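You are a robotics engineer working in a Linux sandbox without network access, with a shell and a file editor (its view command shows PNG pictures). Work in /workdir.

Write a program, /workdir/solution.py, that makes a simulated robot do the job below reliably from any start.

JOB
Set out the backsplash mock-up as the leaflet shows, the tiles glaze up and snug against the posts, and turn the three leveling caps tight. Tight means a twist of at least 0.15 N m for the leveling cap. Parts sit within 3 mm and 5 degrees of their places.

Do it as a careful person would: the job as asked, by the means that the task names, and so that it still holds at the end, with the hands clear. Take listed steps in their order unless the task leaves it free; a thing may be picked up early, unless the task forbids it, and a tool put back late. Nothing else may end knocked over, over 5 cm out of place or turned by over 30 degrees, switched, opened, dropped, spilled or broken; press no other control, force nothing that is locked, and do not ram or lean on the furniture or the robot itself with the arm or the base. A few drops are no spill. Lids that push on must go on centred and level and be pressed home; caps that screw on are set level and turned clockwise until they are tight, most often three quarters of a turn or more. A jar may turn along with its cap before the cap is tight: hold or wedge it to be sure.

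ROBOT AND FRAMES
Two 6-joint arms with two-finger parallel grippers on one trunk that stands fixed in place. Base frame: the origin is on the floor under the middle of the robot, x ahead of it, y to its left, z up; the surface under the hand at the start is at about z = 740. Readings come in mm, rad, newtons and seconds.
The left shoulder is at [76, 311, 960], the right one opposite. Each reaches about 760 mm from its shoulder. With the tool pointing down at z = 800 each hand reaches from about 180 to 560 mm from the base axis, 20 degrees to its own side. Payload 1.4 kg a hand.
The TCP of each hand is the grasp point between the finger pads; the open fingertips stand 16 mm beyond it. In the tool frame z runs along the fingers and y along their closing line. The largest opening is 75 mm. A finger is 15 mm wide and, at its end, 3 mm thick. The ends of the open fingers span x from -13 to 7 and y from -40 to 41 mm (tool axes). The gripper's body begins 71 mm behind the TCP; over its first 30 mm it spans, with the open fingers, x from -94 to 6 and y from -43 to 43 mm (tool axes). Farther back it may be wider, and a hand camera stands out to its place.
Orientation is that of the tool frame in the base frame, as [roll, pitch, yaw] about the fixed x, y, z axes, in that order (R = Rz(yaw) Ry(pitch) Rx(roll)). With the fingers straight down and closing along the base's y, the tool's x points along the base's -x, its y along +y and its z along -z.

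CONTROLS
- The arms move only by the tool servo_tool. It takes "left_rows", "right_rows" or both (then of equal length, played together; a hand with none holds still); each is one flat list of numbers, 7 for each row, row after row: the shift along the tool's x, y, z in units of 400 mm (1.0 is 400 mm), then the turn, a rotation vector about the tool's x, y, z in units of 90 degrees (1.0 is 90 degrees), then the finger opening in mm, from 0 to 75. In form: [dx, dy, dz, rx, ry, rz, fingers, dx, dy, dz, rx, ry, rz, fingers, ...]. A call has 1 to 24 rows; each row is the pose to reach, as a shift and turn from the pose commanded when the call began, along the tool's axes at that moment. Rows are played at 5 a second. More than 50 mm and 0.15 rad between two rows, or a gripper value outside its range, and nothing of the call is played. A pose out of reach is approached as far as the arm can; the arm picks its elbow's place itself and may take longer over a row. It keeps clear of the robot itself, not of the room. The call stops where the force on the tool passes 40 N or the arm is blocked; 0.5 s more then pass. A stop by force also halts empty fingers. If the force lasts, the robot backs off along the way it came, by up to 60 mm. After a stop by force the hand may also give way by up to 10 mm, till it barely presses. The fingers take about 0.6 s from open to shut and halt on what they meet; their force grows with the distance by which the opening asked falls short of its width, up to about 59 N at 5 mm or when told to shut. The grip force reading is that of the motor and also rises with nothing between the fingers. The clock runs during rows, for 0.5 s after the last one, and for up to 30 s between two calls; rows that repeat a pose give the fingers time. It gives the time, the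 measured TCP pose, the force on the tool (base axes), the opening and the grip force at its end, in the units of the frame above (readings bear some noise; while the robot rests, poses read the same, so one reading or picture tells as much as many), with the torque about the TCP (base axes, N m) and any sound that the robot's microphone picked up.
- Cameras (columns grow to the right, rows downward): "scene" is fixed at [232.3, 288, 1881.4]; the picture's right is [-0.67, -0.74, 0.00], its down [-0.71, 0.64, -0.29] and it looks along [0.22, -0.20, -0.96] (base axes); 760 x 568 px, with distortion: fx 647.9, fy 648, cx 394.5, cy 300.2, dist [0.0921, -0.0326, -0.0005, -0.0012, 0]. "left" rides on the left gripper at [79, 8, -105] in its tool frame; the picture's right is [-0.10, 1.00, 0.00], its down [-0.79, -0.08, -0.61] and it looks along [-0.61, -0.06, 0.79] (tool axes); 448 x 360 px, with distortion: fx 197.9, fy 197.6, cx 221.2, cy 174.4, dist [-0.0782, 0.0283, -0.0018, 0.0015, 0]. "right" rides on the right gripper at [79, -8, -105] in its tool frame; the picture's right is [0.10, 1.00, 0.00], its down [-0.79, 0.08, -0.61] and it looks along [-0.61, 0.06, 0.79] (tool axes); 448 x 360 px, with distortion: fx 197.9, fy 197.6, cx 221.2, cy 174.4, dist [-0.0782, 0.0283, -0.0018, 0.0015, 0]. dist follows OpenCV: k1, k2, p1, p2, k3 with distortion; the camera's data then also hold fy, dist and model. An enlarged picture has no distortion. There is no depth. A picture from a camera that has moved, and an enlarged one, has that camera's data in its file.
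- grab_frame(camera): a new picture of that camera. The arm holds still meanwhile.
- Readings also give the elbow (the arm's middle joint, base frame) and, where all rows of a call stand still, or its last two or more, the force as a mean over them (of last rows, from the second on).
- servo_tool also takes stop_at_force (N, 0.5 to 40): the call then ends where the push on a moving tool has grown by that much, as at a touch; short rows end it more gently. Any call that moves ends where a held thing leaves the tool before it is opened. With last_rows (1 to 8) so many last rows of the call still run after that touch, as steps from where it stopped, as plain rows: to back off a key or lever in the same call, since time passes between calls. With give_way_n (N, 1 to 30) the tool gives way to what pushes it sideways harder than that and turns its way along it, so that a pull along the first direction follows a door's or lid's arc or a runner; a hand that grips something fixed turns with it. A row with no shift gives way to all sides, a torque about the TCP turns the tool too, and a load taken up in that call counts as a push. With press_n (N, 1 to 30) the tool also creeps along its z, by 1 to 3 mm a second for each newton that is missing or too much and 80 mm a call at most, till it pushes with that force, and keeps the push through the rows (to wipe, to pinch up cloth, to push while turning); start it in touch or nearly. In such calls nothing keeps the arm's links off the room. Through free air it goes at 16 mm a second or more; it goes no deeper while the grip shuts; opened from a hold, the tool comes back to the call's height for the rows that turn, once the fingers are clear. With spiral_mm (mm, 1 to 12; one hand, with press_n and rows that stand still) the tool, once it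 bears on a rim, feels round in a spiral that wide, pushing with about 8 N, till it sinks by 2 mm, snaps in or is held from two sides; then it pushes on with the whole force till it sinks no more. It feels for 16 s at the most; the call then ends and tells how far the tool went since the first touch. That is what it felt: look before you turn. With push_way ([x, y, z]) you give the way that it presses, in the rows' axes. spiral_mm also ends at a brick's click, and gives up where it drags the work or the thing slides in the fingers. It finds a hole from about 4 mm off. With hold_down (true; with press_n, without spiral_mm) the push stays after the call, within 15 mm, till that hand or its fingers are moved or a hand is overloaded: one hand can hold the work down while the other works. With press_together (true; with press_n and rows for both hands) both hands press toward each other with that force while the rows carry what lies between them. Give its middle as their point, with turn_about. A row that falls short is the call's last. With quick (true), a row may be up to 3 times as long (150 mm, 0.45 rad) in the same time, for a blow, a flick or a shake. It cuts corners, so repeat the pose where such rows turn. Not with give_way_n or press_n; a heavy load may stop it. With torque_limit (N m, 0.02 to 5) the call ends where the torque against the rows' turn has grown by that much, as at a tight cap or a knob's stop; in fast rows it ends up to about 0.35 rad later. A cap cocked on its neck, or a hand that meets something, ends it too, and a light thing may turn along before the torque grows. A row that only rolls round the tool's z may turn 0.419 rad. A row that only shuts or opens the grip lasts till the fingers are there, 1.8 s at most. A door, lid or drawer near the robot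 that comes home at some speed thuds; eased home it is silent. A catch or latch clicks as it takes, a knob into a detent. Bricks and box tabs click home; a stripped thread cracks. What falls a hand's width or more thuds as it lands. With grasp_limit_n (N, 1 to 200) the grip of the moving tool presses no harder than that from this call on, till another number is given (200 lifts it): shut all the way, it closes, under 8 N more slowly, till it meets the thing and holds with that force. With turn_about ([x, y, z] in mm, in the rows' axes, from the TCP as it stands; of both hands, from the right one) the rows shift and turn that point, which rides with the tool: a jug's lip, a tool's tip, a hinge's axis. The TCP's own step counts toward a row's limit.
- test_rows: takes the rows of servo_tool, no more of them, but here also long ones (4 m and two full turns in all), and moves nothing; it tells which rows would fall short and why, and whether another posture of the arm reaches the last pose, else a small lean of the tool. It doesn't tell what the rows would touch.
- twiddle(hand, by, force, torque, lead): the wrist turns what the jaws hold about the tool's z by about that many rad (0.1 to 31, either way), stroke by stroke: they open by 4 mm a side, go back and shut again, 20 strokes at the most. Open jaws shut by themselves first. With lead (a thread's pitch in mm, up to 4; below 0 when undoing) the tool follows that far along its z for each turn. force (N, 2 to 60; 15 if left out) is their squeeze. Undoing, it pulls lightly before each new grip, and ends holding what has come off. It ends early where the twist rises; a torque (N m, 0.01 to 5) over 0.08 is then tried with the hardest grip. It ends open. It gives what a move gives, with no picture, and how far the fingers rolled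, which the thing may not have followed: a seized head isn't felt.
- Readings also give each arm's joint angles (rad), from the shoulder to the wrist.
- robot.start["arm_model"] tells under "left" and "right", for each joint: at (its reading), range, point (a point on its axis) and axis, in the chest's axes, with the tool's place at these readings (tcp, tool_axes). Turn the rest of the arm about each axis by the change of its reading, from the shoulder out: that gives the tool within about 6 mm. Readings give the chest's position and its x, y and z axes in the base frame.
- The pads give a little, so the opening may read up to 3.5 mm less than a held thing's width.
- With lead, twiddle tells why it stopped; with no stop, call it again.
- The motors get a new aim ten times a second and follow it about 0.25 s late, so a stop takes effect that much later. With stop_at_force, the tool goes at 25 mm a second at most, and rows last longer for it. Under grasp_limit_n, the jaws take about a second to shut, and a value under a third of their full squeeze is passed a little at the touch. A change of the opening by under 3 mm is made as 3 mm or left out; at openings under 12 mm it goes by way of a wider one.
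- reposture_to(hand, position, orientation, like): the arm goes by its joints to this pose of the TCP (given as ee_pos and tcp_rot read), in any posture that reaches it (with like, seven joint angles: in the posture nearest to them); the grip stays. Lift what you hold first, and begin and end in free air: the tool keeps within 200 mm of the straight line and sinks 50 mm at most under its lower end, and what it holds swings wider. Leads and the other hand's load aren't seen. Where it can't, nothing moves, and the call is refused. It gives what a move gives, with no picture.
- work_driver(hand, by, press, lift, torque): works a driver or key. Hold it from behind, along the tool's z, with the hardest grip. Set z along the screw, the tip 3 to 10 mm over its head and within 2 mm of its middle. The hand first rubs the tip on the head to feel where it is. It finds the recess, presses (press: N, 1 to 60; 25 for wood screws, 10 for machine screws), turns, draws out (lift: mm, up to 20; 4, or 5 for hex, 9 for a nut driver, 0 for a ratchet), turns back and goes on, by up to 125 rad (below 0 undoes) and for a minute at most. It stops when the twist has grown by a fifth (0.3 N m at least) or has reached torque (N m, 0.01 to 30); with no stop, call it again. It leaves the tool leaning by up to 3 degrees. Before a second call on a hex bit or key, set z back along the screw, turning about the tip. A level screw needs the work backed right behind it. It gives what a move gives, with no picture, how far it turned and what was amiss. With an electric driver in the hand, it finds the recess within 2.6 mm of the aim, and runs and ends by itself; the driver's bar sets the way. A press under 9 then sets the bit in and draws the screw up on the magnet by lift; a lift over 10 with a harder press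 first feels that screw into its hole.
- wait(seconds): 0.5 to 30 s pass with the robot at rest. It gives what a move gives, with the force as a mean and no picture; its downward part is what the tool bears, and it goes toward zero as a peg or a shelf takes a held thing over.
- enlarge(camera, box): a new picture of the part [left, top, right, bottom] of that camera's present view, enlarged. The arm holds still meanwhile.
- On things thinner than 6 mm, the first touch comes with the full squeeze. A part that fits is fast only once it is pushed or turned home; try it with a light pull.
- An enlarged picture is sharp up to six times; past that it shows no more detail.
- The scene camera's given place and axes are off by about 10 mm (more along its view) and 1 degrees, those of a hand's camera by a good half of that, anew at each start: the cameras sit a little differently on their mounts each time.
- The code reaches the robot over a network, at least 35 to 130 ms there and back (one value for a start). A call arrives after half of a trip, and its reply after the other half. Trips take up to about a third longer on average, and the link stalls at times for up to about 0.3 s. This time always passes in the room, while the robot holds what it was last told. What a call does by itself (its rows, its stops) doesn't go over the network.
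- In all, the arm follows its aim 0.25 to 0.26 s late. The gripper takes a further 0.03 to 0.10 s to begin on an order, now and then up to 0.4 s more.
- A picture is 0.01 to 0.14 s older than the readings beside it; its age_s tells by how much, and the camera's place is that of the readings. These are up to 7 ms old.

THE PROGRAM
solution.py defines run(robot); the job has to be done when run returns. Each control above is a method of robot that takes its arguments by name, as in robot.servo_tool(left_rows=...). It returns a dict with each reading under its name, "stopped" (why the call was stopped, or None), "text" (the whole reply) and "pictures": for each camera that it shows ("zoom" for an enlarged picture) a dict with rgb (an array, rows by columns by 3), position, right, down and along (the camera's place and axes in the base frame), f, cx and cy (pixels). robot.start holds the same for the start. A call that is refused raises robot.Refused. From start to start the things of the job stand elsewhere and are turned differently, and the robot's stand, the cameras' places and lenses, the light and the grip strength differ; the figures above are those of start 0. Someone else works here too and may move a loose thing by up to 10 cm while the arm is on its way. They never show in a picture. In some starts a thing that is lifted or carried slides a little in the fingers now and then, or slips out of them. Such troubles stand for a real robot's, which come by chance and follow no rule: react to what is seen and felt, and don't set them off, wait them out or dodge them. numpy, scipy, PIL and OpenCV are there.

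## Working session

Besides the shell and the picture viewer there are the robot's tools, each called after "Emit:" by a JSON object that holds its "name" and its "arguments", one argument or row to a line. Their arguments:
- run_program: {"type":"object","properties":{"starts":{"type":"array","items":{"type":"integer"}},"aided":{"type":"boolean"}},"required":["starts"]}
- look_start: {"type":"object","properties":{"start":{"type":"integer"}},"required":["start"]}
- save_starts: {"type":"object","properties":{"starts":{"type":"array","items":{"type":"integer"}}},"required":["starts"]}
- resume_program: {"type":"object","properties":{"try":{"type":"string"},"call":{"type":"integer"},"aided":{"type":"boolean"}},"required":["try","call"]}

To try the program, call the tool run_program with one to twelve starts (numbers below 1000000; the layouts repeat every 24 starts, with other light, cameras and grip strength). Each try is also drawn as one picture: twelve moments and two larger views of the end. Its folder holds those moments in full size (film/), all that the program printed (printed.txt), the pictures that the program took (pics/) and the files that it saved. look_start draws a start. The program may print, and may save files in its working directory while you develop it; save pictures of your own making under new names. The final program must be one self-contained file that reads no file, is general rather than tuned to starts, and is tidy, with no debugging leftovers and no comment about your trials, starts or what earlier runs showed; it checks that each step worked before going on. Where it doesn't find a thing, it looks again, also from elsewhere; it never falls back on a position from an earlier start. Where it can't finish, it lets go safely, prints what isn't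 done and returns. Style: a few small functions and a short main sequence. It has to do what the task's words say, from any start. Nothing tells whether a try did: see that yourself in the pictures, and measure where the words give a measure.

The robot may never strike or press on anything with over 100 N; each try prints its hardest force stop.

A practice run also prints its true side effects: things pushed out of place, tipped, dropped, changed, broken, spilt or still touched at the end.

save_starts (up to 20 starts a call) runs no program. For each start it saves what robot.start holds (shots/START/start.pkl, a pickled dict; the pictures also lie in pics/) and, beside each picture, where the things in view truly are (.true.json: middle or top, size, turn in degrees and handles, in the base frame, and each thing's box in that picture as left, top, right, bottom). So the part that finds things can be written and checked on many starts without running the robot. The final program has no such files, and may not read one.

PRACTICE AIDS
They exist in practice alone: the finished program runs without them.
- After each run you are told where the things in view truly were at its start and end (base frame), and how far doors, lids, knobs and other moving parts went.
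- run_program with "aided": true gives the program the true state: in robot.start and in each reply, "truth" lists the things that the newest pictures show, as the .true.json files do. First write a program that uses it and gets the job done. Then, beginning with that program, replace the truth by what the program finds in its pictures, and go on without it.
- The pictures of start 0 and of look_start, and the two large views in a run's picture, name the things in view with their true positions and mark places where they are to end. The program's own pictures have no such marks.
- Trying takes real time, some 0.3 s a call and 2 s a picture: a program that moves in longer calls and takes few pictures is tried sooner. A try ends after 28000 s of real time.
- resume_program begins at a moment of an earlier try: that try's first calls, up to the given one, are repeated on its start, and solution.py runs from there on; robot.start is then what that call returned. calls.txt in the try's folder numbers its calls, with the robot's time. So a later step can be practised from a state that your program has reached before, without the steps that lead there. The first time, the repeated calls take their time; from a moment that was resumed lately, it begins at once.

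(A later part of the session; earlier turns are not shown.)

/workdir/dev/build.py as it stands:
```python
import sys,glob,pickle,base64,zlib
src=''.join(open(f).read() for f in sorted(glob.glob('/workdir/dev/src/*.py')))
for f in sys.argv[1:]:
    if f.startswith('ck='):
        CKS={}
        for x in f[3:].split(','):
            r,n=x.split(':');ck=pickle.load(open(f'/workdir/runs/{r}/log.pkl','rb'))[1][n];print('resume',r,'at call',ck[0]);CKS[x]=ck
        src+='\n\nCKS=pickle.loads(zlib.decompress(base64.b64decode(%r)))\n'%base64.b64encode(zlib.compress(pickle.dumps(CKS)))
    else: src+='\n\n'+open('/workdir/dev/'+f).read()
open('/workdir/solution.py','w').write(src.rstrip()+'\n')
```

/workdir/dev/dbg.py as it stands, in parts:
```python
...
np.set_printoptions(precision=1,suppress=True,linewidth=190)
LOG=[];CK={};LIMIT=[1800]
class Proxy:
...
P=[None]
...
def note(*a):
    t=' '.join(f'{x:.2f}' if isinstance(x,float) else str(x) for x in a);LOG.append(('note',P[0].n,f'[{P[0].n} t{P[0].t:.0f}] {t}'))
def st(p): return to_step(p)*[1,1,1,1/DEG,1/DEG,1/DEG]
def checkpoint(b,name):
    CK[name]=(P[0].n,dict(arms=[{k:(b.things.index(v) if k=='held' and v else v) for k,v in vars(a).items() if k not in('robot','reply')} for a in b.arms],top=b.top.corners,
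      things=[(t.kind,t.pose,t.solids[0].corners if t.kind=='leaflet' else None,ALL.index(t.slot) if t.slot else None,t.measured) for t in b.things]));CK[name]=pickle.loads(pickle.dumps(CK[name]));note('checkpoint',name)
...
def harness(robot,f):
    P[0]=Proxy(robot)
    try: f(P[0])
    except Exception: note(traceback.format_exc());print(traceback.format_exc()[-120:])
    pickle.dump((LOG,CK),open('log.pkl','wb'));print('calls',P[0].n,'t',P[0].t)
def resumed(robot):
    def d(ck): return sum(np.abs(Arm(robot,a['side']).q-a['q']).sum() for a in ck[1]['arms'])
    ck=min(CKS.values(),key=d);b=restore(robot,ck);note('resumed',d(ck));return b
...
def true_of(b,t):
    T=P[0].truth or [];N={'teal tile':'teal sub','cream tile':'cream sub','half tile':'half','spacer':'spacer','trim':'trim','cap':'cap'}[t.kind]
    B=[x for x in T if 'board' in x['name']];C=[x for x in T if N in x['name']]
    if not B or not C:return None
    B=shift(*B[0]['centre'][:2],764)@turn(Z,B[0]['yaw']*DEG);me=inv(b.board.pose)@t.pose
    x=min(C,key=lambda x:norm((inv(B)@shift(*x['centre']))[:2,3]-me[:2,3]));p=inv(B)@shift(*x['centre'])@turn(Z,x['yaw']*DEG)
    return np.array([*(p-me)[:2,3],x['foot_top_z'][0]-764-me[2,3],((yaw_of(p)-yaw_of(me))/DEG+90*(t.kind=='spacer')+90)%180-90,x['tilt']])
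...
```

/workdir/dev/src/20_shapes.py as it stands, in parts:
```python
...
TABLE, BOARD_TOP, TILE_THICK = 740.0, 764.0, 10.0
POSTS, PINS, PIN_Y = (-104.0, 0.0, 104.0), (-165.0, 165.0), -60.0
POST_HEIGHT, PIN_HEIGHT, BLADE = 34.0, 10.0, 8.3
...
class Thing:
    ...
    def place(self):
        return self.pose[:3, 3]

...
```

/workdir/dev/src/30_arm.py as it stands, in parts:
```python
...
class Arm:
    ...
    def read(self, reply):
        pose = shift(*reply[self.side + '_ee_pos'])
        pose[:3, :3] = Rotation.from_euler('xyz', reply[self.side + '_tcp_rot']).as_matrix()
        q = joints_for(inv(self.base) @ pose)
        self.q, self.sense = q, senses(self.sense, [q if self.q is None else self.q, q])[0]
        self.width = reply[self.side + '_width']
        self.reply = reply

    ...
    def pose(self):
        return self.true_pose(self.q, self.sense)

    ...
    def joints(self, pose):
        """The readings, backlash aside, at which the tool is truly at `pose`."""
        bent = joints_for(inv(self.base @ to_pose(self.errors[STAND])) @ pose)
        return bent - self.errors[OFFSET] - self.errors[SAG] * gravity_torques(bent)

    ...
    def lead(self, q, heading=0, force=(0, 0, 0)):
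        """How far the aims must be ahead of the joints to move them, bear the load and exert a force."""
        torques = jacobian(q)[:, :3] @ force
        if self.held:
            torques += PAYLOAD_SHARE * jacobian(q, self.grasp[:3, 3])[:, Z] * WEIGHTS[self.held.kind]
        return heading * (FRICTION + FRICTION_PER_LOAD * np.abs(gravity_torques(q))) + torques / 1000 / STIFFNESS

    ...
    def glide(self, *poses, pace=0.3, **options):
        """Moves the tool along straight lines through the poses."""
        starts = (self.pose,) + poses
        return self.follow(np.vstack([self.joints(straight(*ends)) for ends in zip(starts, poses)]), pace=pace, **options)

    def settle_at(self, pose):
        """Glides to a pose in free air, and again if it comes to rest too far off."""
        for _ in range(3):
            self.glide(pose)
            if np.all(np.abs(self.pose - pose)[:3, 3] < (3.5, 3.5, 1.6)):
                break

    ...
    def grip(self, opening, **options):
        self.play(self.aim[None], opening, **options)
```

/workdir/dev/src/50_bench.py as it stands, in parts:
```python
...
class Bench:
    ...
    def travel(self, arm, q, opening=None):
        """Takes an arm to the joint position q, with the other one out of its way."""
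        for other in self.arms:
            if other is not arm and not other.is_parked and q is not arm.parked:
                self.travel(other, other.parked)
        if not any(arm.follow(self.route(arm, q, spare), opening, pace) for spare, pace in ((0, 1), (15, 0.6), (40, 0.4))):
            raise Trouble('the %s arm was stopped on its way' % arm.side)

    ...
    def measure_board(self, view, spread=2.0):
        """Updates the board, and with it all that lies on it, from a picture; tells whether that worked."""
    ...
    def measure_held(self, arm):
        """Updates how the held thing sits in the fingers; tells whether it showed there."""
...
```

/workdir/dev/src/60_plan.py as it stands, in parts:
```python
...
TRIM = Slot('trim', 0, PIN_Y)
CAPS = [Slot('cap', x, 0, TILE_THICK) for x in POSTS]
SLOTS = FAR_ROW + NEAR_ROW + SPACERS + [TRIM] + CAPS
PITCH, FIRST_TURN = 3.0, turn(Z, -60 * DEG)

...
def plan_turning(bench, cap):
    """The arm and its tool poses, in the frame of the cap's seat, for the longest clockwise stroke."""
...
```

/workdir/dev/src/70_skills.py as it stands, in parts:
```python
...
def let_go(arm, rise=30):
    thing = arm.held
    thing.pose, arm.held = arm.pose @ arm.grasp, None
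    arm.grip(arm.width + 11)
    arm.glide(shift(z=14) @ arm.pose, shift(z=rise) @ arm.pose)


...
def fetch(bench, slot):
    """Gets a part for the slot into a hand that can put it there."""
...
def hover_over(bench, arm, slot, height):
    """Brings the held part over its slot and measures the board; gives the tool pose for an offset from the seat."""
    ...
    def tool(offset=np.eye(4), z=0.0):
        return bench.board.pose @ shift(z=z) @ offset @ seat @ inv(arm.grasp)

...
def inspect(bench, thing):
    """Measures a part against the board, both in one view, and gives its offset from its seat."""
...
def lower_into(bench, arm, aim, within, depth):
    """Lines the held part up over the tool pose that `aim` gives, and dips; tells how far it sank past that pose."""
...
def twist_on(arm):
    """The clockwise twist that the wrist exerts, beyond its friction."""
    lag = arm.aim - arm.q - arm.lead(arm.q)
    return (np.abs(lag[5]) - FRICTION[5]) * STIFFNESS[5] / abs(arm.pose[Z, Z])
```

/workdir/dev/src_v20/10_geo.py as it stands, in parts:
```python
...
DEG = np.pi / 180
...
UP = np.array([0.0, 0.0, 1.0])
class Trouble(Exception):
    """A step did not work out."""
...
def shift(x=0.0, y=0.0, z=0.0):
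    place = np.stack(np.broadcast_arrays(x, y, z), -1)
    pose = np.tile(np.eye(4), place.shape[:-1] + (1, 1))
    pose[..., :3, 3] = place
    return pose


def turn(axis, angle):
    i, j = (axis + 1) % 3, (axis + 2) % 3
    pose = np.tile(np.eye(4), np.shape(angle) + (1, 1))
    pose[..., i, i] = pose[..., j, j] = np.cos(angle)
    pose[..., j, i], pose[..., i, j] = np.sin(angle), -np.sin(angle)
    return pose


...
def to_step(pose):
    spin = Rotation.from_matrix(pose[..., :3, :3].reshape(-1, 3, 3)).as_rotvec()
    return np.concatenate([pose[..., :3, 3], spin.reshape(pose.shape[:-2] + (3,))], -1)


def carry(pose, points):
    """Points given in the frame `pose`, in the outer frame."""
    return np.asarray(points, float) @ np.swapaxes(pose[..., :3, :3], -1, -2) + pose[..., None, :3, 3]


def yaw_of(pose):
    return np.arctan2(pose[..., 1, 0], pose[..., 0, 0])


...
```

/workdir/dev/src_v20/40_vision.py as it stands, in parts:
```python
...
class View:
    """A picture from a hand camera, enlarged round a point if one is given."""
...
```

```bash
cd /workdir/dev; cat src/70_skills.py src/80_job.py; cat p5.py; cat p9.py
```

```text
# ---------------------------------------------------------------- taking and putting down

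def approach(bench, plan, opening):
    """Brings the hand over a thing, makes sure that it is still there, and gives the tool pose at it."""
    arm, thing, expected = plan.arm, plan.thing, plan.thing.place
    if not np.isfinite(plan.cost):
        raise Trouble('the %s is out of reach' % thing.kind)
    bench.travel(arm, arm.joints(shift(z=45) @ thing.pose @ plan.grasp), opening)
    if not bench.measure(arm, thing) or norm(thing.place - expected) > 12:
        thing.measured = False
        raise Trouble('the %s is not where it was' % thing.kind)
    return thing.pose @ plan.grasp


def pick(bench, plan):
    """Takes a thing.  The fingers centre and square it; the readings tell the rest of the grasp."""
    arm, thing = plan.arm, plan.thing
    tool = approach(bench, plan, GRIPS[thing.kind].wide)
    arm.glide(shift(z=16) @ tool)
    arm.settle_at(tool)
    arm.steer(tool, (1.2, 2, 2), flat(tool, 0))
    arm.grip(0)
    arm.held, thing.slot = thing, None
    arm.grasp = to_pose(to_step(inv(arm.pose) @ tool) * (1, 0, 1, 0, 1, 0)) @ inv(plan.grasp)
    arm.glide(shift(z=25) @ arm.pose)


def let_go(arm, rise=30):
    thing = arm.held
    thing.pose, arm.held = arm.pose @ arm.grasp, None
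    arm.grip(arm.width + 11)
    arm.glide(shift(z=14) @ arm.pose, shift(z=rise) @ arm.pose)


def put_down(bench, arm, spot):
    thing = arm.held
    bench.travel(arm, arm.joints(shift(z=25) @ spot @ inv(arm.grasp)))
    arm.glide(shift(z=-3) @ spot @ inv(arm.grasp), pace=0.15)
    arm.glide(arm.pose)
    let_go(arm)
    thing.pose, thing.measured = flat(thing.pose, TABLE), False


def drag(bench, plan):
    """Presses a fingertip on the thing and slides it to the plan's spot."""
    arm, thing = plan.arm, plan.thing
    expected, start = thing.place, approach(bench, plan, 0)
    move = (plan.spot[:3, 3] - expected)[:2]
    arm.settle_at(shift(z=4) @ start)
    arm.steer(start, (1.5, 1.5, 5))
    arm.glide(start, pace=0.1, force=-1.5 * UP)
    arm.glide(start, force=-4.5 * UP)
    arm.glide(shift(*move) @ start, pace=0.25, force=np.append(3 * move / norm(move), -4.5))
    end = arm.pose
    arm.glide(end)
    arm.glide(shift(z=25) @ end)
    thing.pose, thing.measured = shift(*(end - start)[:2, 3]) @ thing.pose, False


def fetch(bench, slot):
    """Gets a part for the slot into a hand that can put it there."""
    for _ in range(10):
        things = bench.loose(slot.kind)
        plan = min((plan_move(bench, thing, slot) for thing in things), key=lambda plan: plan.cost)
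        if not np.isfinite(plan.cost):
            drag(bench, min((plan_drag(bench, thing) for thing in things), key=lambda plan: plan.cost))
            continue
        pick(bench, plan)
        if plan.spot is None:
            return plan.arm
        put_down(bench, plan.arm, plan.spot)
    raise Trouble('no %s could be taken' % slot.kind)


# ---------------------------------------------------------------- work on the board

def hover_over(bench, arm, slot, height):
    """Brings the held part over its slot and measures the board; gives the tool pose for an offset from the seat."""
    relief = Relief(bench.all_but(arm.held))
    costs = placing_costs(relief, arm, bench.board, slot, inv(arm.grasp)[None])[:, 0]
    seat = seatings(slot)[0][costs.argmin()]

    def tool(offset=np.eye(4), z=0.0):
        return bench.board.pose @ shift(z=z) @ offset @ seat @ inv(arm.grasp)

    bench.travel(arm, arm.joints(tool(slot.way[0], height)))
    bench.measure_held(arm)
    bench.measure_board(View(arm))
    return tool


def offset_of(bench, thing):
    """How far a part is from its seat: x and y along the board, z, and its turn in degrees."""
    pose = inv(bench.board.pose) @ thing.pose
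    spin, period = (yaw_of(pose) - yaw_of(thing.slot.seat)) / DEG, 180
    return np.append(pose[:3, 3] - thing.slot.seat[:3, 3], (spin + period / 2) % period - period / 2)


def inspect(bench, thing):
    """Measures a part against the board, both in one view, and gives its offset from its seat."""
    for lean, spin in VIEWPOINTS:
        arm = bench.handy_arm(thing.place)
        if bench.face(arm, thing.place, lean, 0, spin, 170) and bench.measure_board(View(arm)):
            guess = flat(inv(bench.board.pose) @ thing.pose, thing.slot.seat[2, 3])
            fit = best_fit(bench.close_up(arm, thing), thing.kind, bench.board.pose @ around(guess, 4, 1),
                           [3, 3, 0.2, 0.002, 0.002, 0.04], others=bench.all_but(thing), search=3)
            if fit.score > GOOD:
                thing.pose, thing.measured = fit.pose, True
                return offset_of(bench, thing)
    thing.slot, thing.measured = None, False
    raise Trouble('the %s is not to be seen in its place' % thing.kind)


def lay_far_tile(bench, arm, slot):
    """Slides the tile in against the posts; tells whether it lies right."""
    tile, tool = arm.held, hover_over(bench, arm, slot, 24)
    arm.settle_at(tool(slot.way[0], 4))
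    arm.steer(tool(slot.way[0], 3), (1.2, 1.2, 1), bench.board.pose)
    arm.glide(tool(slot.way[0], 0), pace=0.1, relax=False)
    arm.glide(*[tool(offset, -0.5) for offset in slot.way], pace=0.06)
    arm.glide(tool(slot.way[-1], -1), pace=0.1, force=bench.board.pose[:3, :3] @ slot.press - 0.7 * UP)
    arm.glide(arm.pose)
    tile.slot = slot
    let_go(arm)
    for attempt in range(3):
        x, y, _, spin = inspect(bench, tile)
        if max(abs(x), abs(y), abs(spin)) > 4.5:
            return False
        if max(abs(x) - 0.4, y, abs(spin) - 0.6) < 0.9 + 0.3 * attempt:
            return True
        drag(bench, plan_slide(bench, tile, 1.5 * np.array(slot.press)))
        tile.pose = bench.board.pose @ slot.seat
    return False


def push_home(bench, tile, aside):
    """Pushes a tile of the near row against its post, by opening the fingers before it."""
    short = -offset_of(bench, tile)[Y]
    stroke = min(PUSH_GAP + short + 5, 37.5)
    plan = plan_push(bench, tile, stroke, aside)
    if not np.isfinite(plan.cost):
        raise Trouble('%s cannot be pushed home' % tile.slot)
    arm = plan.arm
    bench.travel(arm, arm.joints(shift(z=40) @ bench.board.pose @ plan.grasp), 0)
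    bench.measure_board(View(arm))
    arm.settle_at(bench.board.pose @ plan.grasp)
    arm.steer(bench.board.pose @ plan.grasp, (1, 1.5, 0.7), bench.board.pose)
    arm.grip(2 * stroke)
    arm.grip(2 * stroke - 16)
    arm.glide(shift(z=30) @ arm.pose)
    tile.pose = shift(*short * bench.board.pose[:3, Y]) @ tile.pose


def lay_near_tile(bench, arm, slot):
    """Lays the tile before its place, where the fingers have room, and pushes it home; tells whether it lies right."""
    tile, tool = arm.held, hover_over(bench, arm, slot, 24)
    arm.settle_at(tool(slot.way[0], 2.5))
    bench.measure_held(arm)
    bench.measure_board(View(arm))
    arm.steer(tool(slot.way[0], 2), (0.35, 2, 0.8), bench.board.pose)
    tile.slot = slot
    let_go(arm)
    x, y, _, spin = inspect(bench, tile)
    if abs(x) > 1.3 or abs(spin) > 4:
        return False
    for attempt in range(4):
        push_home(bench, tile, np.clip(-3 * spin, -6, 6) * (attempt > 0))
        x, y, _, spin = inspect(bench, tile)
        if y > -0.9 and abs(spin) < 0.8:
            break
    if max(abs(x), abs(y), abs(spin)) < 1.7:
        return True
    drag(bench, plan_slide(bench, tile, (0, -22, 0)))
    return False


def dip_to(arm, pose):
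    """Dips to the height of a pose, or till the hand bears on something; tells how much higher it stays."""
    for extra in (0.5, 1.5, 2.5):
        left = (arm.pose - pose)[Z, 3]
        if left > 0.9:
            arm.dip(min(left + extra, 9))
    return (arm.pose - pose)[Z, 3]


def lower_into(bench, arm, aim, within, depth):
    """Lines the held part up over the tool pose that `aim` gives, and dips; tells how far it sank past that pose."""
    arm.settle_at(shift(z=3.5) @ aim())
    bench.measure_board(View(arm))
    rim = aim()
    arm.steer(shift(z=-2) @ rim, within, bench.board.pose)
    return depth - dip_to(arm, shift(z=-depth) @ rim)


def find_joint(bench, arm, slot):
    """The x of the tile edges on both sides of a spacer's slot, in the board's frame."""
    view, edges = View(arm, carry(bench.board.pose, [slot.seat[:3, 3]])[0], 1.8), []
    for tile in bench.things:
        if tile.slot in NEAR_ROW and abs((tile.slot.seat - slot.seat)[X, 3]) < 60:
            fit = Fit(view, tile.kind, tile.pose, [1.5, 1, 0.2, 0.002, 0.002, 0.015], others=bench.all_but(tile), search=2)
            tile.pose = fit.pose if fit.score > GOOD else tile.pose
            ends = carry(inv(bench.board.pose) @ tile.pose, [(-50, 0, 0), (50, 0, 0)])[:, X]
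            edges.append(ends[np.abs(ends - slot.seat[X, 3]).argmin()])
    return np.sort(edges)


def set_spacer(bench, arm, slot):
    """Lowers the spacer's blade into the joint; tells whether it sits right."""
    spacer, tool = arm.held, hover_over(bench, arm, slot, 22)
    for aside in (0, 0, 0.7, -0.7, 0, 1.4, -1.4, 0):
        offset = shift(find_joint(bench, arm, slot).mean() - slot.seat[X, 3] + aside)
        if lower_into(bench, arm, lambda: tool(offset, BLADE), (0.35, 1.0, 1.0), 3.5) > 2:
            break
        arm.glide(tool(offset, 20))
        bench.measure_held(arm)
        bench.measure_board(View(arm))
    else:
        raise Trouble('%s does not go in' % slot)
    spacer.slot = slot
    let_go(arm)
    x, y, _, spin = inspect(bench, spacer)
    return max(abs(x), abs(y), abs(spin) / 1.7) < 2.4


def height_of_cap(bench, arm, cap):
    """Measures how high the cap still is over its seat."""
    fit = Fit(bench.close_up(arm, cap), 'cap', cap.pose, [0.7, 0.7, 2, 0.005, 0.005, 0.01], search=4)
    height = np.clip((inv(bench.board.pose) @ (fit.pose if fit.score > 0.6 else cap.pose))[Z, 3] - TILE_THICK, 0, 14)
    cap.pose = bench.board.pose @ cap.slot.seat @ shift(z=height)
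    return height


def twist_on(arm):
    """The clockwise twist that the wrist exerts, beyond its friction."""
    lag = arm.aim - arm.q - arm.lead(arm.q)
    return (np.abs(lag[5]) - FRICTION[5]) * STIFFNESS[5] / abs(arm.pose[Z, Z])


# ---------------------------------------------------------------- the job

def set_aside(bench):
    """Puts down what the hands hold."""
    for arm in bench.arms:
        if arm.held:
            relief = Relief(bench.all_but(arm.held))
            spots = free_spots(relief, bench.top, arm.held)
            cost = effort(relief, arm, spots @ inv(arm.grasp), GRIPS[arm.held.kind].wide)
            put_down(bench, arm, spots[np.argmin(cost + norm(spots[:, :2, 3] - arm.pose[:2, 3], axis=1) / 300)])


def fill(bench, slot, skill):
    """Brings a part to the slot, and takes it again until it sits right."""
    for _ in range(8):
        try:
            set_aside(bench)
            arm = fetch(bench, slot)
            part = arm.held
            if skill(bench, arm, slot):
                return
            part.slot = None
        except Trouble as trouble:
            print('Trying again:', trouble)
    raise Trouble('%s is not in place' % slot)
def job(robot):
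    b=Bench(robot);b.take_stock();note(''.join(t.kind[:2] for t in b.things));checkpoint(b,'stock')
    for slot in FAR_ROW+NEAR_ROW:
        fill(b,slot,lay_far_tile if slot in FAR_ROW else lay_near_tile)
        checkpoint(b,str(ALL.index(slot)))
    for a in b.arms:b.travel(a,a.parked)
    checkpoint(b,'tiles')
def run(robot): harness(robot,job)
def job(robot):
    b=resumed(robot)
    for slot in SPACERS[::-1]:fill(b,slot,set_spacer)
    checkpoint(b,'spacers')
    slot=TRIM;arm=fetch(b,slot);t=arm.held;tool=hover_over(b,arm,slot,25);note('grasp',st(arm.grasp))
    for k in range(7):
        n=P[0].n
        d=lower_into(b,arm,lambda:tool(z=10),(.6,.6,.2),4.5);View(arm);t.pose=arm.pose@arm.grasp
        note('calls',P[0].n-n,'true-me',true_of(b,t),[x['foot_top_z'] for x in P[0].truth if 'trim' in x['name']],'e',(arm.aim-arm.q)/DEG)
        if k<6:arm.glide(tool(z=22),pace=.2);b.measure_held(arm);b.measure_board(View(arm))
def run(robot): harness(robot,job)
```

View /tmp/m.png

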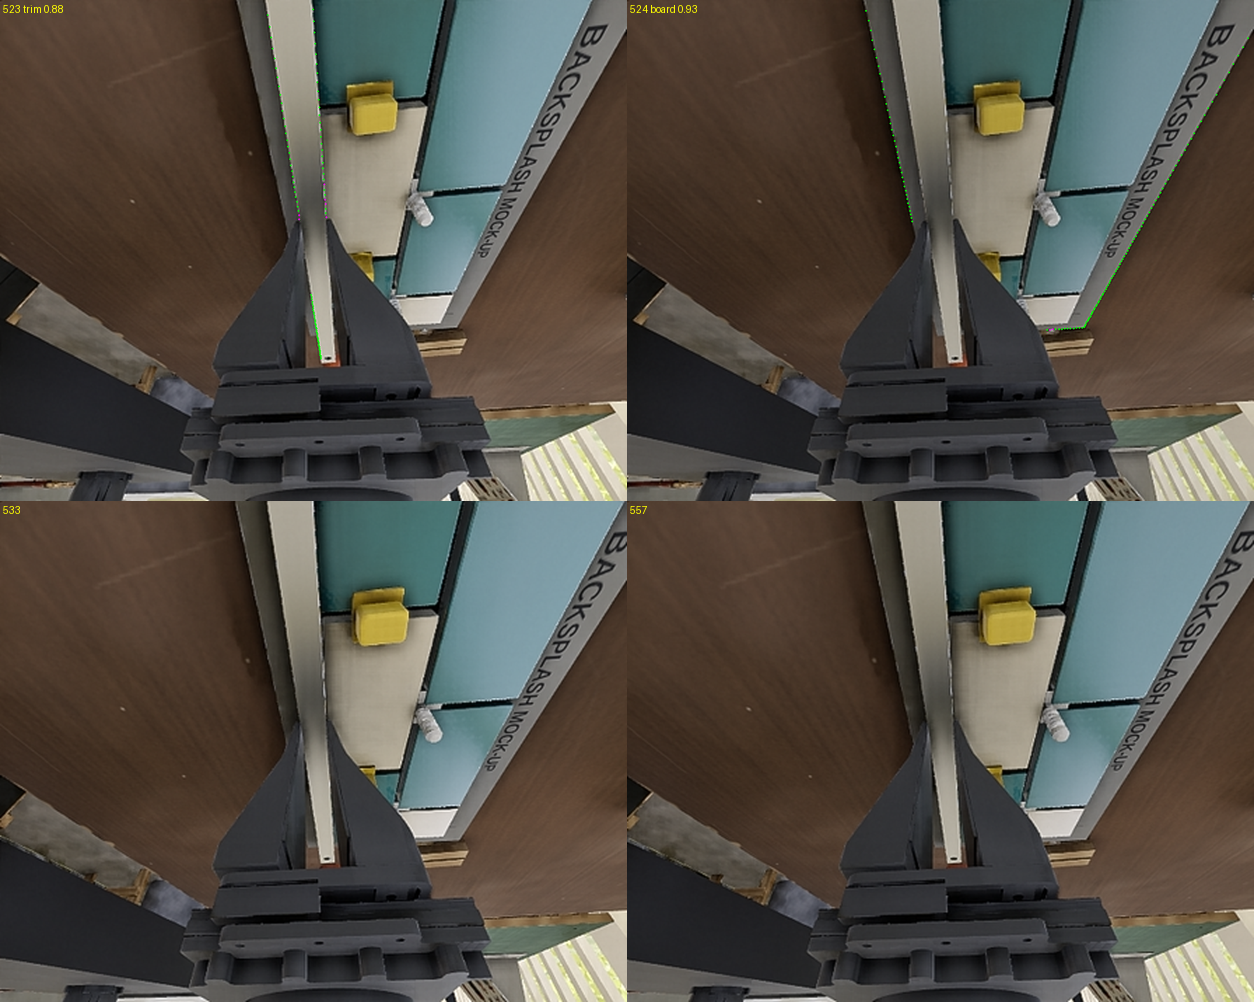

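```bash
cd /workdir/dev; sed -i 's/LIMIT=\[1800\]/LIMIT=[4500]/' dbg.py; cat > p10.py <<'E'
def tr(b,t):
    a=[x for x in b.arms if x.held][0];View(a);t.pose=a.pose@a.grasp;me=inv(b.board.pose)@t.pose;d=true_of(b,t)
    B=[x for x in P[0].truth if 'board' in x['name']][0]
    return 'me',me[:3,3]-[0,-60,0],round(((yaw_of(me)/DEG+90)%180-90),2),'pitch',round(np.degrees(np.arcsin(me[2,0])),2),'true',me[:2,3]+d[:2]-[0,-60],round(d[2]+me[2,3],1),d[3:].round(2),'B',B['centre'][:2],B['yaw']
def job(robot):
    b=resumed(robot)
    slot=TRIM;arm=fetch(b,slot);t=arm.held;tool=hover_over(b,arm,slot,25);note('grasp',st(arm.grasp));checkpoint(b,'held')
    for off in ((0,0),(-1,-3),(-3,1),(1,1)):
        o=shift(*off)
        arm.settle_at(tool(o,13));b.measure_board(View(arm));note('off',off,*tr(b,t))
        for x in (0,-1.3,-2.6,-3.9,0,1.3,2.6,3.9):
            arm.glide(*[tool(o@shift(x,-60)@turn(Z,a*DEG)@shift(0,60),7) for a in (0,1.8,-1.8,0)],pace=.1,force=-1.5*UP)
            note('x',x,*tr(b,t))
            if (arm.pose-tool())[2,3]<6.8:break
        arm.glide(shift(z=12)@arm.pose,pace=.1);arm.glide(tool(z=22),pace=.2);b.measure_held(arm);b.measure_board(View(arm))
def run(robot): harness(robot,job)
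E
python3 build.py dbg.py ck=027_start0:spacers p10.py; ls ../runs | tail -5; cat notes.py
```

```text
resume 027_start0 at call 509
023_start0
024_start0
025_start0
026_start0
027_start0
import pickle,sys,glob
for r in sys.argv[1:]:
  for d in sorted(glob.glob(f'/workdir/runs/{r}*')):
    print('==',d)
    for l in pickle.load(open(d+'/log.pkl','rb'))[0]:
        if l[0]=='note' and 'checkpoint' not in l[2]:print(' '.join(l[2].split())[-260:])
        elif l[0]=='call' and (l[4]['stopped'] or 'out of reach' in l[4]['text']):print('  STOP',l[1],l[4]['stopped'],'' if l[4]['stopped'] else [x for x in l[4]['text'].split('\n') if 'out of reach' in x][0][-110:])
```

Emit:
{"name": "resume_program", "arguments": {
  "try": "027_start0",
  "call": 509,
  "aided": true
}}

```text
start 0: the program ran to its end; ended at 1062 s after 62 calls; force stops 0; side effects: tm trim is still touched; picture: runs/028_start0/film.png
truly, at the start (base frame, mm): tile mock-up board middle [477.0, 31.0, 769.0], turned -95.0 degrees; cream half tile middle [697.0, -362.0, 745.0], turned -111.0 degrees; teal subway tile middle [284.0, 285.0, 745.0], turned -13.0 degrees; teal subway tile middle [610.0, 473.0, 745.0], turned -100.0 degrees; cream half tile middle [477.0, -342.0, 745.0], turned -80.0 degrees; teal subway tile middle [642.0, 271.0, 745.0], turned 9.0 degrees; cream subway tile middle [499.0, 312.0, 745.0], turned -57.0 degrees; teal subway tile middle [496.0, 516.0, 745.0], turned -154.0 degrees; joint spacer middle [687.0, -270.0, 752.0], turned -119.0 degrees; joint spacer middle [308.0, -391.0, 752.0], turned 157.0 degrees; edge trim middle [307.0, -77.0, 745.0], turned -102.0 degrees; leveling cap middle [391.0, -272.0, 757.0], turned 101.0 degrees; leveling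 cap middle [388.0, -363.0, 757.0], turned 162.0 degrees; leveling cap middle [407.0, -437.0, 757.0], turned -70.0 degrees
truly, at the end (base frame, mm): tile mock-up board middle [477.0, 31.0, 769.0], turned -95.0 degrees; cream half tile middle [492.0, -101.0, 769.0], turned -95.0 degrees; teal subway tile middle [460.0, 138.0, 769.0], turned 84.0 degrees; teal subway tile middle [441.0, -72.0, 769.0], turned -95.0 degrees; cream half tile middle [516.0, 157.0, 769.0], turned -95.0 degrees; teal subway tile middle [509.0, 80.0, 769.0], turned -95.0 degrees; cream subway tile middle [450.0, 33.0, 769.0], turned -96.0 degrees; teal subway tile middle [499.0, -23.0, 769.0], turned 85.0 degrees; joint spacer middle [455.0, 85.0, 778.0], turned -93.0 degrees; joint spacer middle [442.0, -20.0, 778.0], turned -95.0 degrees; edge trim middle [417.0, 36.0, 788.0], turned -95.0 degrees; leveling cap middle [391.0, -272.0, 757.0], turned 101.0 degrees; leveling cap middle [388.0, -363.0, 757.0], turned 162.0 degrees; leveling cap middle [407.0, -437.0, 757.0], turned -70.0 degrees; leaflet middle [819.0, 38.0, 873.0], turned -90.0 degrees
calls 571 t 1062.1
```

```bash
cd /workdir/dev; python3 notes.py 028
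```

```text
== /workdir/runs/028_start0
[509 t0] resumed 0.02
[520 t989] pick trim l c 0.00 lean 5 w 13.20 [-0.2 0. 1. 0. 0.2 0. ]
[523 t992] grasp [ 0.7 0.5 21.8 -179.8 -0.7 8.7]
[528 t997] off (0, 0) me [-0.1 -0. 9.8] -0.02 pitch 0.07 true [ 1.2 -0.1] 8.00 [0. 0.] B [477.0, 31.0] -95.00
[530 t1002] x 0 me [-0.5 -0.1 5.1] 0.04 pitch -0.07 true [ 0.2 -0.2] 4.00 [-0. 0.] B [477.0, 31.0] -95.00
[537 t1008] off (-1, -3) me [-1.8 -4.2 11.6] -0.10 pitch 0.01 true [-0.4 -4.3] 9.00 [0.1 1. ] B [477.0, 31.0] -95.00
[539 t1013] x 0 me [-0.5 -1.8 8.6] -0.49 pitch -0.18 true [ 0.4 -2.2] 7.00 [-0.5 1. ] B [477.0, 31.0] -95.00
[541 t1018] x -1.30 me [-1.3 -0.5 5.4] -0.05 pitch -0.31 true [-0.7 -0.3] 2.00 [0.1 1. ] B [477.0, 31.0] -95.00
[548 t1024] off (-3, 1) me [-1.7 -1.2 11.1] -0.42 pitch -0.05 true [-0.7 -1.3] 8.00 [-0.6 1. ] B [477.0, 31.0] -95.00
[550 t1029] x 0 me [-2. 0.9 5. ] 0.09 pitch -0.30 true [0.2 0.8] 3.00 [-0.1 0. ] B [477.0, 31.0] -95.00
[557 t1035] off (1, 1) me [ 1.2 3.5 12.9] 0.03 pitch -0.20 true [2. 3.] 10.00 [-0. 1.] B [477.0, 31.0] -95.00
[559 t1040] x 0 me [ 1.6 3. 10.3] -0.57 pitch -0.10 true [1.9 4. ] 10.00 [-0.4 1. ] B [477.0, 31.0] -95.00
[561 t1045] x -1.30 me [ 0.1 2.8 10.9] -0.63 pitch -0.30 true [1.1 1.9] 10.00 [-0.4 1. ] B [477.0, 31.0] -95.00
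[563 t1049] x -2.60 me [-1. 1.7 10.7] -0.20 pitch -0.30 true [0.2 0.8] 10.00 [-0.8 1. ] B [477.0, 31.0] -95.00
[565 t1053] x -3.90 me [-2.5 1.1 10.5] -0.44 pitch -0.06 true [-0.7 -0.3] 9.00 [-0.6 0. ] B [477.0, 31.0] -95.00
[567 t1058] x 0 me [0.1 0.3 5.2] 0.12 pitch -0.07 true [ 0.2 -0.2] 3.00 [-0.1 0. ] B [477.0, 31.0] -95.00
```

```bash
cd /workdir/dev; python3 - <<'E'
p='src/70_skills.py';s=open(p).read()
new='''def about(slot, motion):
    """A motion round a slot, as an offset in the board's frame."""
    middle = shift(*slot.seat[:2, 3])
    return middle @ motion @ inv(middle)


def hang_trim(bench, arm, slot):
    """Rests the trim on the pins and swings it gently till both holes find them; tells whether it lies right."""
    trim, tool = arm.held, hover_over(bench, arm, slot, 25)
    for attempt in range(24):
        if attempt % 8 == 0:
            arm.settle_at(tool(z=20))
            bench.measure_held(arm)
            bench.measure_board(View(arm))
            arm.settle_at(tool(z=13))
        along = (0, 0, -1.3, 1.3, -2.6, 2.6, -3.9, 3.9)[attempt % 8]
        swings = np.array([0, 2.4, -2.4, 0] if attempt % 8 else [0]) * DEG
        arm.glide(*tool(about(slot, shift(along) @ turn(Z, swings)), 5), pace=0.1, force=-2 * UP)
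        if carry(inv(bench.board.pose) @ arm.pose @ arm.grasp, [(x, 0, 0) for x in PINS])[:, Z].max() < 7.7:
            break
    else:
        raise Trouble('the trim does not find its pins')
    arm.glide(arm.pose)
    trim.slot = slot
    let_go(arm)
    x, y, _, spin = inspect(bench, trim)
    return max(abs(x), abs(y) + 3 * abs(spin)) < 2


def start_cap(bench, arm, slot):
    """Lowers the cap over its post and starts it on the thread."""
    cap, tool = arm.held, hover_over(bench, arm, slot, 36)
    for x, y in ((0, 0), (0, 0), (1.5, 0), (-1.5, 0), (0, 1.5), (0, -1.5)):
        if lower_into(bench, arm, lambda: tool(shift(x, y), POST_HEIGHT - TILE_THICK), (0.6, 0.6, 10), 7) > 4.5:
            break
        arm.glide(tool(z=36))
        bench.measure_held(arm)
    else:
        raise Trouble('%s does not go over its post' % slot)
    arm.glide(tool(z=THREAD - 1), pace=0.1, force=-UP)
    arm.glide(tool(about(slot, FIRST_TURN), THREAD - 1.5), force=-UP)
    arm.glide(arm.pose)
    cap.slot = slot
    let_go(arm)


def height_of_cap('''
s=s.replace('def height_of_cap(',new);open(p,'w').write(s)
p='src/60_plan.py';s=open(p).read()
s=s.replace("PITCH, FIRST_TURN = 3.0, turn(Z, -60 * DEG)","PITCH, THREAD, FIRST_TURN = 3.0, 12.0, turn(Z, -60 * DEG)");open(p,'w').write(s)
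E
cat > p11.py <<'E'
def tc(b,t):
    B=[x for x in P[0].truth if 'board' in x['name']][0];C=min([x for x in P[0].truth if 'cap' in x['name']],key=lambda x:norm(np.array(x['centre'][:2])-t.place[:2]))
    return 'true z',C['foot_top_z'][0]-774,'yaw',C['yaw'],'tilt',C['tilt'],'B',B['centre'][:2],B['yaw']
def job(robot):
    b=resumed(robot)
    arm=b.arms[0];note(hang_trim(b,arm,TRIM));checkpoint(b,'trim')
    slot=CAPS[1];arm=fetch(b,slot);cap=arm.held;start_cap(b,arm,slot);View(arm);note('started',*tc(b,cap));checkpoint(b,'started')
    import time;t0=time.process_time();plan=plan_turning(b,cap);arm=plan.arm;note('plan',float(plan.cost),arm.side,len(plan.grasp),'lean',np.degrees(np.arccos(-plan.grasp[0,2,2])),time.process_time()-t0)
    S=lambda h,k=0:b.board.pose@slot.seat@shift(z=np.maximum(h-k*np.arange(len(plan.grasp))*PITCH/36,0))@plan.grasp
    b.travel(arm,arm.joints(shift(z=35)@S(THREAD)[0]),46);b.measure_board(View(arm));h=height_of_cap(b,arm,cap);stops=0
    for i in range(24):
        arm.settle_at(S(h)[0]);arm.grip(0,grasp_limit_n=12);g=arm.reply[arm.side+'_grip_force']
        done=arm.glide(*S(h,1),pace=.6,relax=False,torque_limit=.25)
        r=arm.reply;tw=twist_on(arm);k=np.argmin(norm(to_step(inv(arm.pose)@S(h,1))[:,3:],axis=1))
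        off=st(inv(S(h,1)[k])@arm.pose)[:3]
        arm.glide(arm.pose);arm.grip(46,grasp_limit_n=200);arm.glide(*S(h)[k::-1],pace=1)
        h=height_of_cap(b,arm,cap);note(i,'g',g,r[arm.side+'_width'],done,k,'tw',tw,r[arm.side+'_ft_torque'][2],off,'h',h,*tc(b,cap))
        stops+=not done
        if stops>2:break
    checkpoint(b,'snug')
def run(robot): harness(robot,job)
E
python3 build.py dbg.py ck=028_start0:held p11.py
```

```text
resume 028_start0 at call 523
```

Emit:
{"name": "resume_program", "arguments": {
  "try": "028_start0",
  "call": 523,
  "aided": true
}}

```text
start 0: the program ran to its end; ended at 1435 s after 188 calls; force stops 0; side effects: none; picture: runs/029_start0/film.png
truly, at the start (base frame, mm): tile mock-up board middle [477.0, 31.0, 769.0], turned -95.0 degrees; cream half tile middle [697.0, -362.0, 745.0], turned -111.0 degrees; teal subway tile middle [284.0, 285.0, 745.0], turned -13.0 degrees; teal subway tile middle [610.0, 473.0, 745.0], turned -100.0 degrees; cream half tile middle [477.0, -342.0, 745.0], turned -80.0 degrees; teal subway tile middle [642.0, 271.0, 745.0], turned 9.0 degrees; cream subway tile middle [499.0, 312.0, 745.0], turned -57.0 degrees; teal subway tile middle [496.0, 516.0, 745.0], turned -154.0 degrees; joint spacer middle [687.0, -270.0, 752.0], turned -119.0 degrees; joint spacer middle [308.0, -391.0, 752.0], turned 157.0 degrees; edge trim middle [307.0, -77.0, 745.0], turned -102.0 degrees; leveling cap middle [391.0, -272.0, 757.0], turned 101.0 degrees; leveling cap middle [388.0, -363.0, 757.0], turned 162.0 degrees; leveling cap middle [407.0, -437.0, 757.0], turned -70.0 degrees
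truly, at the end (base frame, mm): tile mock-up board middle [477.0, 30.0, 769.0], turned -95.0 degrees; cream half tile middle [492.0, -101.0, 769.0], turned -95.0 degrees; teal subway tile middle [460.0, 137.0, 769.0], turned 84.0 degrees; teal subway tile middle [441.0, -72.0, 769.0], turned -94.0 degrees; cream half tile middle [516.0, 157.0, 769.0], turned -96.0 degrees; teal subway tile middle [509.0, 80.0, 769.0], turned -95.0 degrees; cream subway tile middle [450.0, 32.0, 769.0], turned -96.0 degrees; teal subway tile middle [499.0, -24.0, 769.0], turned 85.0 degrees; joint spacer middle [455.0, 85.0, 778.0], turned -94.0 degrees; joint spacer middle [441.0, -20.0, 778.0], turned -95.0 degrees; edge trim middle [417.0, 36.0, 769.0], turned -95.0 degrees; leveling cap middle [391.0, -272.0, 757.0], turned 101.0 degrees; leveling cap middle [388.0, -363.0, 757.0], turned 162.0 degrees; leveling cap middle [477.0, 30.0, 791.0], turned 104.0 degrees; leaflet middle [819.0, 38.0, 873.0], turned -90.0 degrees
calls 711 t 1434.5
```

```bash
cd /workdir/dev; python3 notes.py 029
```

```text
== /workdir/runs/029_start0
[523 t0] resumed 0.01
[539 t1019] inspect trim [ 0. -60.] [ 0.1 0.4 -0. 0. ] true-me [ 0.1 -0.6 0. -0. 0. ]
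[539 t1019] True
[554 t1058] pick cap r c 0.42 lean 30 w 25.50 [ 0.3 -0. -0. -0. -0.5 0. ]
[557 t1067] held False [ 0. -0. 0. -0. -0. 0.]
[565 t1077] lower_into 7.56 [ 1.4 -1.7 26.4] [-0.7 -0.7 0.8]
[572 t1093] started true z 11.00 yaw 51.00 tilt 0 B [477.0, 31.0] -95.00
[572 t1093] plan 1.69 left 14 lean 25.00 0.26
[589 t1134] 0 g 16.20 25.80 True 13 tw 0.04 0.07 [-1.1 -0.3 -2.2] h 10.10 true z 10.00 yaw -80.00 tilt 0 B [477.0, 31.0] -95.00
[599 t1161] 1 g 14.30 26.10 True 13 tw 0.04 0.06 [ 0.5 -0.1 0.1] h 9.44 true z 9.00 yaw 150.00 tilt 0 B [477.0, 31.0] -95.00
[608 t1184] 2 g 21.20 26.40 True 13 tw -0.02 0.04 [ 0.1 -0.4 -1.2] h 8.09 true z 8.00 yaw 20.00 tilt 0 B [477.0, 31.0] -95.00
[619 t1214] 3 g 12.20 25.80 True 13 tw 0.04 0.04 [-0.6 -0.5 -1.9] h 6.97 true z 7.00 yaw -110.00 tilt 0 B [477.0, 30.0] -95.00
[630 t1242] 4 g 9.00 26.10 True 13 tw 0.06 0.05 [-0.4 -0.3 -3. ] h 5.80 true z 6.00 yaw 124.00 tilt 0 B [477.0, 30.0] -95.00
[641 t1271] 5 g 16.10 26.10 True 13 tw 0.06 0.03 [-0.2 -0.5 -3.1] h 4.90 true z 5.00 yaw -5.00 tilt 0 B [477.0, 30.0] -95.00
[652 t1299] 6 g 15.70 26.10 True 13 tw 0.09 0.09 [-0.4 -0.5 -1.6] h 4.12 true z 4.00 yaw -135.00 tilt 0 B [477.0, 30.0] -95.00
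[661 t1324] 7 g 12.50 25.80 True 13 tw -0.07 0.06 [ 1.2 -0.1 0.7] h 2.72 true z 3.00 yaw 98.00 tilt 0 B [477.0, 30.0] -95.00
[670 t1348] 8 g 7.90 26.40 True 13 tw 0.10 0.02 [-0. -0.3 -1. ] h 3.37 true z 2.00 yaw -32.00 tilt 0 B [477.0, 30.0] -95.00
[679 t1374] 9 g 15.00 26.10 True 13 tw -0.01 0.07 [ 1.5 -0.3 -0. ] h 0.37 true z 1.00 yaw -162.00 tilt 0 B [477.0, 30.0] -95.00
[690 t1404] 10 g 15.80 25.80 True 13 tw 0.15 0.21 [-4.9 -0.1 -1.5] h 0.00 true z 0.00 yaw 104.00 tilt 0 B [477.0, 30.0] -95.00
  STOP 693 stopped in row 3 (left hand): the torque grew by the amount asked; the commanded pose is now the measured one 
[697 t1414] 11 g 15.60 25.80 False 1 tw -0.09 -0.08 [-0.2 -0.3 -1.9] h 0.11 true z 0.00 yaw 104.00 tilt 0 B [477.0, 30.0] -95.00
  STOP 700 stopped in row 4 (left hand): the torque grew by the amount asked; the commanded pose is now the measured one 
[704 t1424] 12 g 12.90 25.80 False 1 tw -0.09 -0.05 [-0.3 -0.3 0.6] h 0.00 true z 0.00 yaw 104.00 tilt 0 B [477.0, 30.0] -95.00
  STOP 707 stopped in row 5 (left hand): the torque grew by the amount asked; the commanded pose is now the measured one 
[711 t1434] 13 g 7.50 26.10 False 1 tw -0.09 -0.01 [-1.8 0. 1. ] h 0.00 true z 0.00 yaw 104.00 tilt 0 B [477.0, 30.0] -95.00
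```

View /workdir/runs/029_start0/film.png

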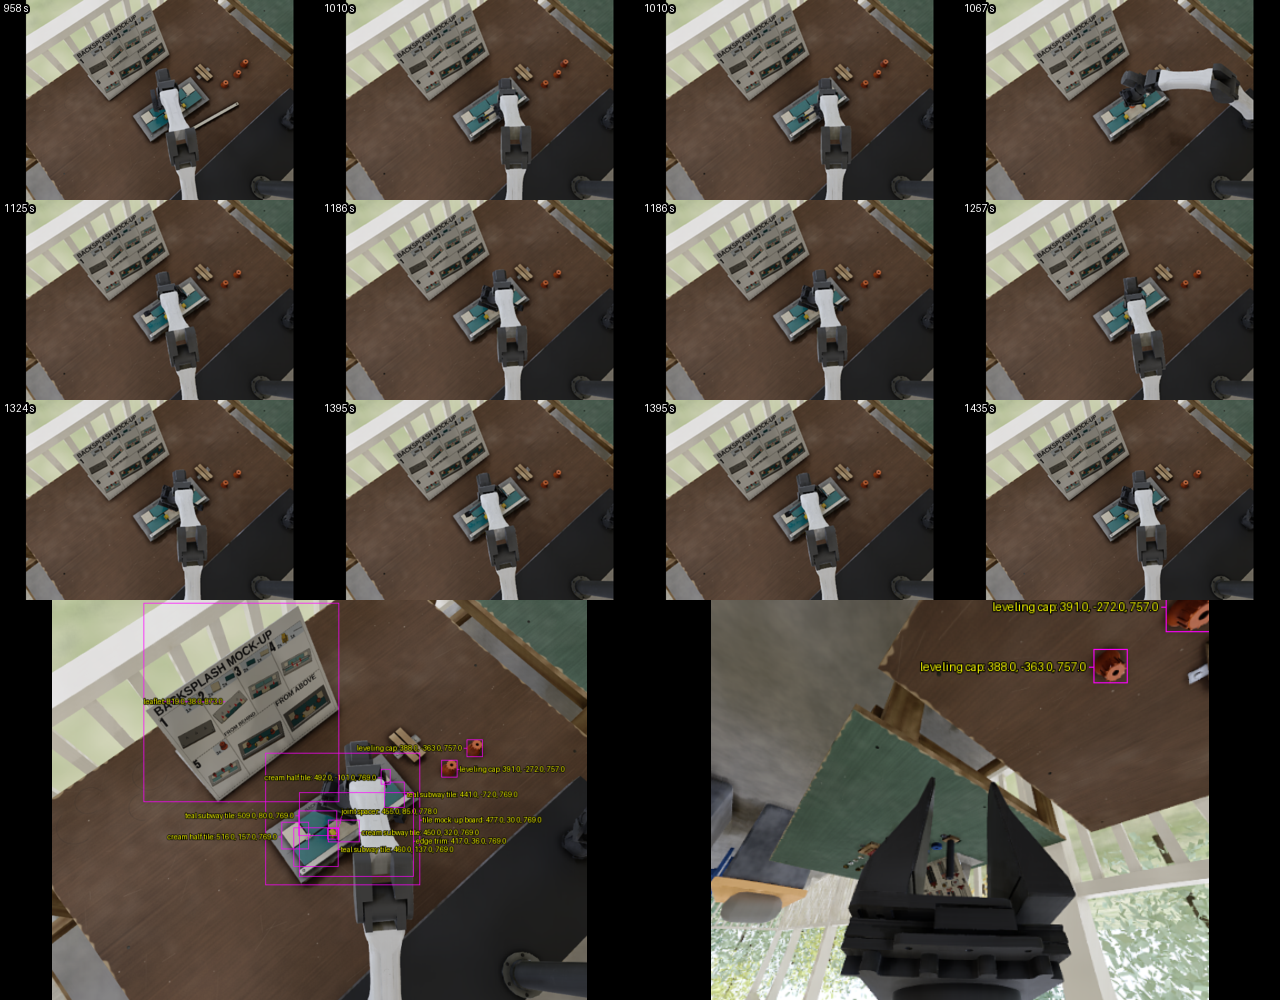

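```bash
cd /workdir/dev; sed -i 's/torques = jacobian(q)\[:, :3\] @ force/torques = jacobian(q)[:, :len(force)] @ force/' src/30_arm.py
cat > p12.py <<'E'
def tc(b,t):
    B=[x for x in P[0].truth if 'board' in x['name']][0];C=min([x for x in P[0].truth if 'cap' in x['name']],key=lambda x:norm(np.array(x['centre'][:2])-t.place[:2]))
    return 'true',C,'B',B['centre'][:2],B['yaw']
def job(robot):
    b=resumed(robot);slot=CAPS[1];cap=[t for t in b.things if t.slot is slot][0]
    plan=plan_turning(b,cap);arm=plan.arm
    S=b.board.pose@slot.seat@plan.grasp
    arm.glide(*S[:5]);arm.settle_at(S[4]);arm.grip(0);p0=arm.pose;C=b.board.pose@slot.seat
    for T in (0.1,.2,.3,.3,.4,.4,.5,.6,.7):
        arm.glide(C@turn(Z,-1*DEG)@inv(C)@arm.pose,force=(0,0,0,0,0,-1000*T),relax=False);r=arm.reply
        View(arm);note(T,'tw',twist_on(arm),'ft',np.array(r[arm.side+'_ft_torque'])*10,st(arm.pose@inv(p0))[5],r[arm.side+'_grip_force'],r[arm.side+'_width'],[l for l in r['text'].split('\n') if 'sound' in l or 'hear' in l]);note(*tc(b,cap))
    arm.glide(arm.pose);arm.grip(46);View(arm);note(*tc(b,cap))
def run(robot): harness(robot,job)
E
python3 build.py dbg.py ck=029_start0:snug p12.py
```

```text
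resume 029_start0 at call 711
```

Emit:
{"name": "resume_program", "arguments": {
  "try": "029_start0",
  "call": 711,
  "aided": true
}}

```text
start 0: the program ran to its end; ended at 1463 s after 27 calls; force stops 0; side effects: none; picture: runs/030_start0/film.png
truly, at the start (base frame, mm): tile mock-up board middle [477.0, 31.0, 769.0], turned -95.0 degrees; cream half tile middle [697.0, -362.0, 745.0], turned -111.0 degrees; teal subway tile middle [284.0, 285.0, 745.0], turned -13.0 degrees; teal subway tile middle [610.0, 473.0, 745.0], turned -100.0 degrees; cream half tile middle [477.0, -342.0, 745.0], turned -80.0 degrees; teal subway tile middle [642.0, 271.0, 745.0], turned 9.0 degrees; cream subway tile middle [499.0, 312.0, 745.0], turned -57.0 degrees; teal subway tile middle [496.0, 516.0, 745.0], turned -154.0 degrees; joint spacer middle [687.0, -270.0, 752.0], turned -119.0 degrees; joint spacer middle [308.0, -391.0, 752.0], turned 157.0 degrees; edge trim middle [307.0, -77.0, 745.0], turned -102.0 degrees; leveling cap middle [391.0, -272.0, 757.0], turned 101.0 degrees; leveling cap middle [388.0, -363.0, 757.0], turned 162.0 degrees; leveling cap middle [407.0, -437.0, 757.0], turned -70.0 degrees
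truly, at the end (base frame, mm): tile mock-up board middle [477.0, 31.0, 769.0], turned -95.0 degrees; cream half tile middle [492.0, -101.0, 769.0], turned -95.0 degrees; teal subway tile middle [460.0, 137.0, 769.0], turned 84.0 degrees; teal subway tile middle [441.0, -72.0, 769.0], turned -94.0 degrees; cream half tile middle [516.0, 157.0, 769.0], turned -96.0 degrees; teal subway tile middle [509.0, 80.0, 769.0], turned -95.0 degrees; cream subway tile middle [450.0, 33.0, 769.0], turned -96.0 degrees; teal subway tile middle [499.0, -24.0, 769.0], turned 85.0 degrees; joint spacer middle [455.0, 85.0, 778.0], turned -94.0 degrees; joint spacer middle [441.0, -20.0, 778.0], turned -95.0 degrees; edge trim middle [417.0, 36.0, 769.0], turned -95.0 degrees; leveling cap middle [391.0, -272.0, 757.0], turned 101.0 degrees; leveling cap middle [388.0, -363.0, 757.0], turned 162.0 degrees; leveling cap middle [477.0, 31.0, 791.0], turned 100.0 degrees; leaflet middle [819.0, 38.0, 873.0], turned -90.0 degrees
calls 738 t 1462.9
```

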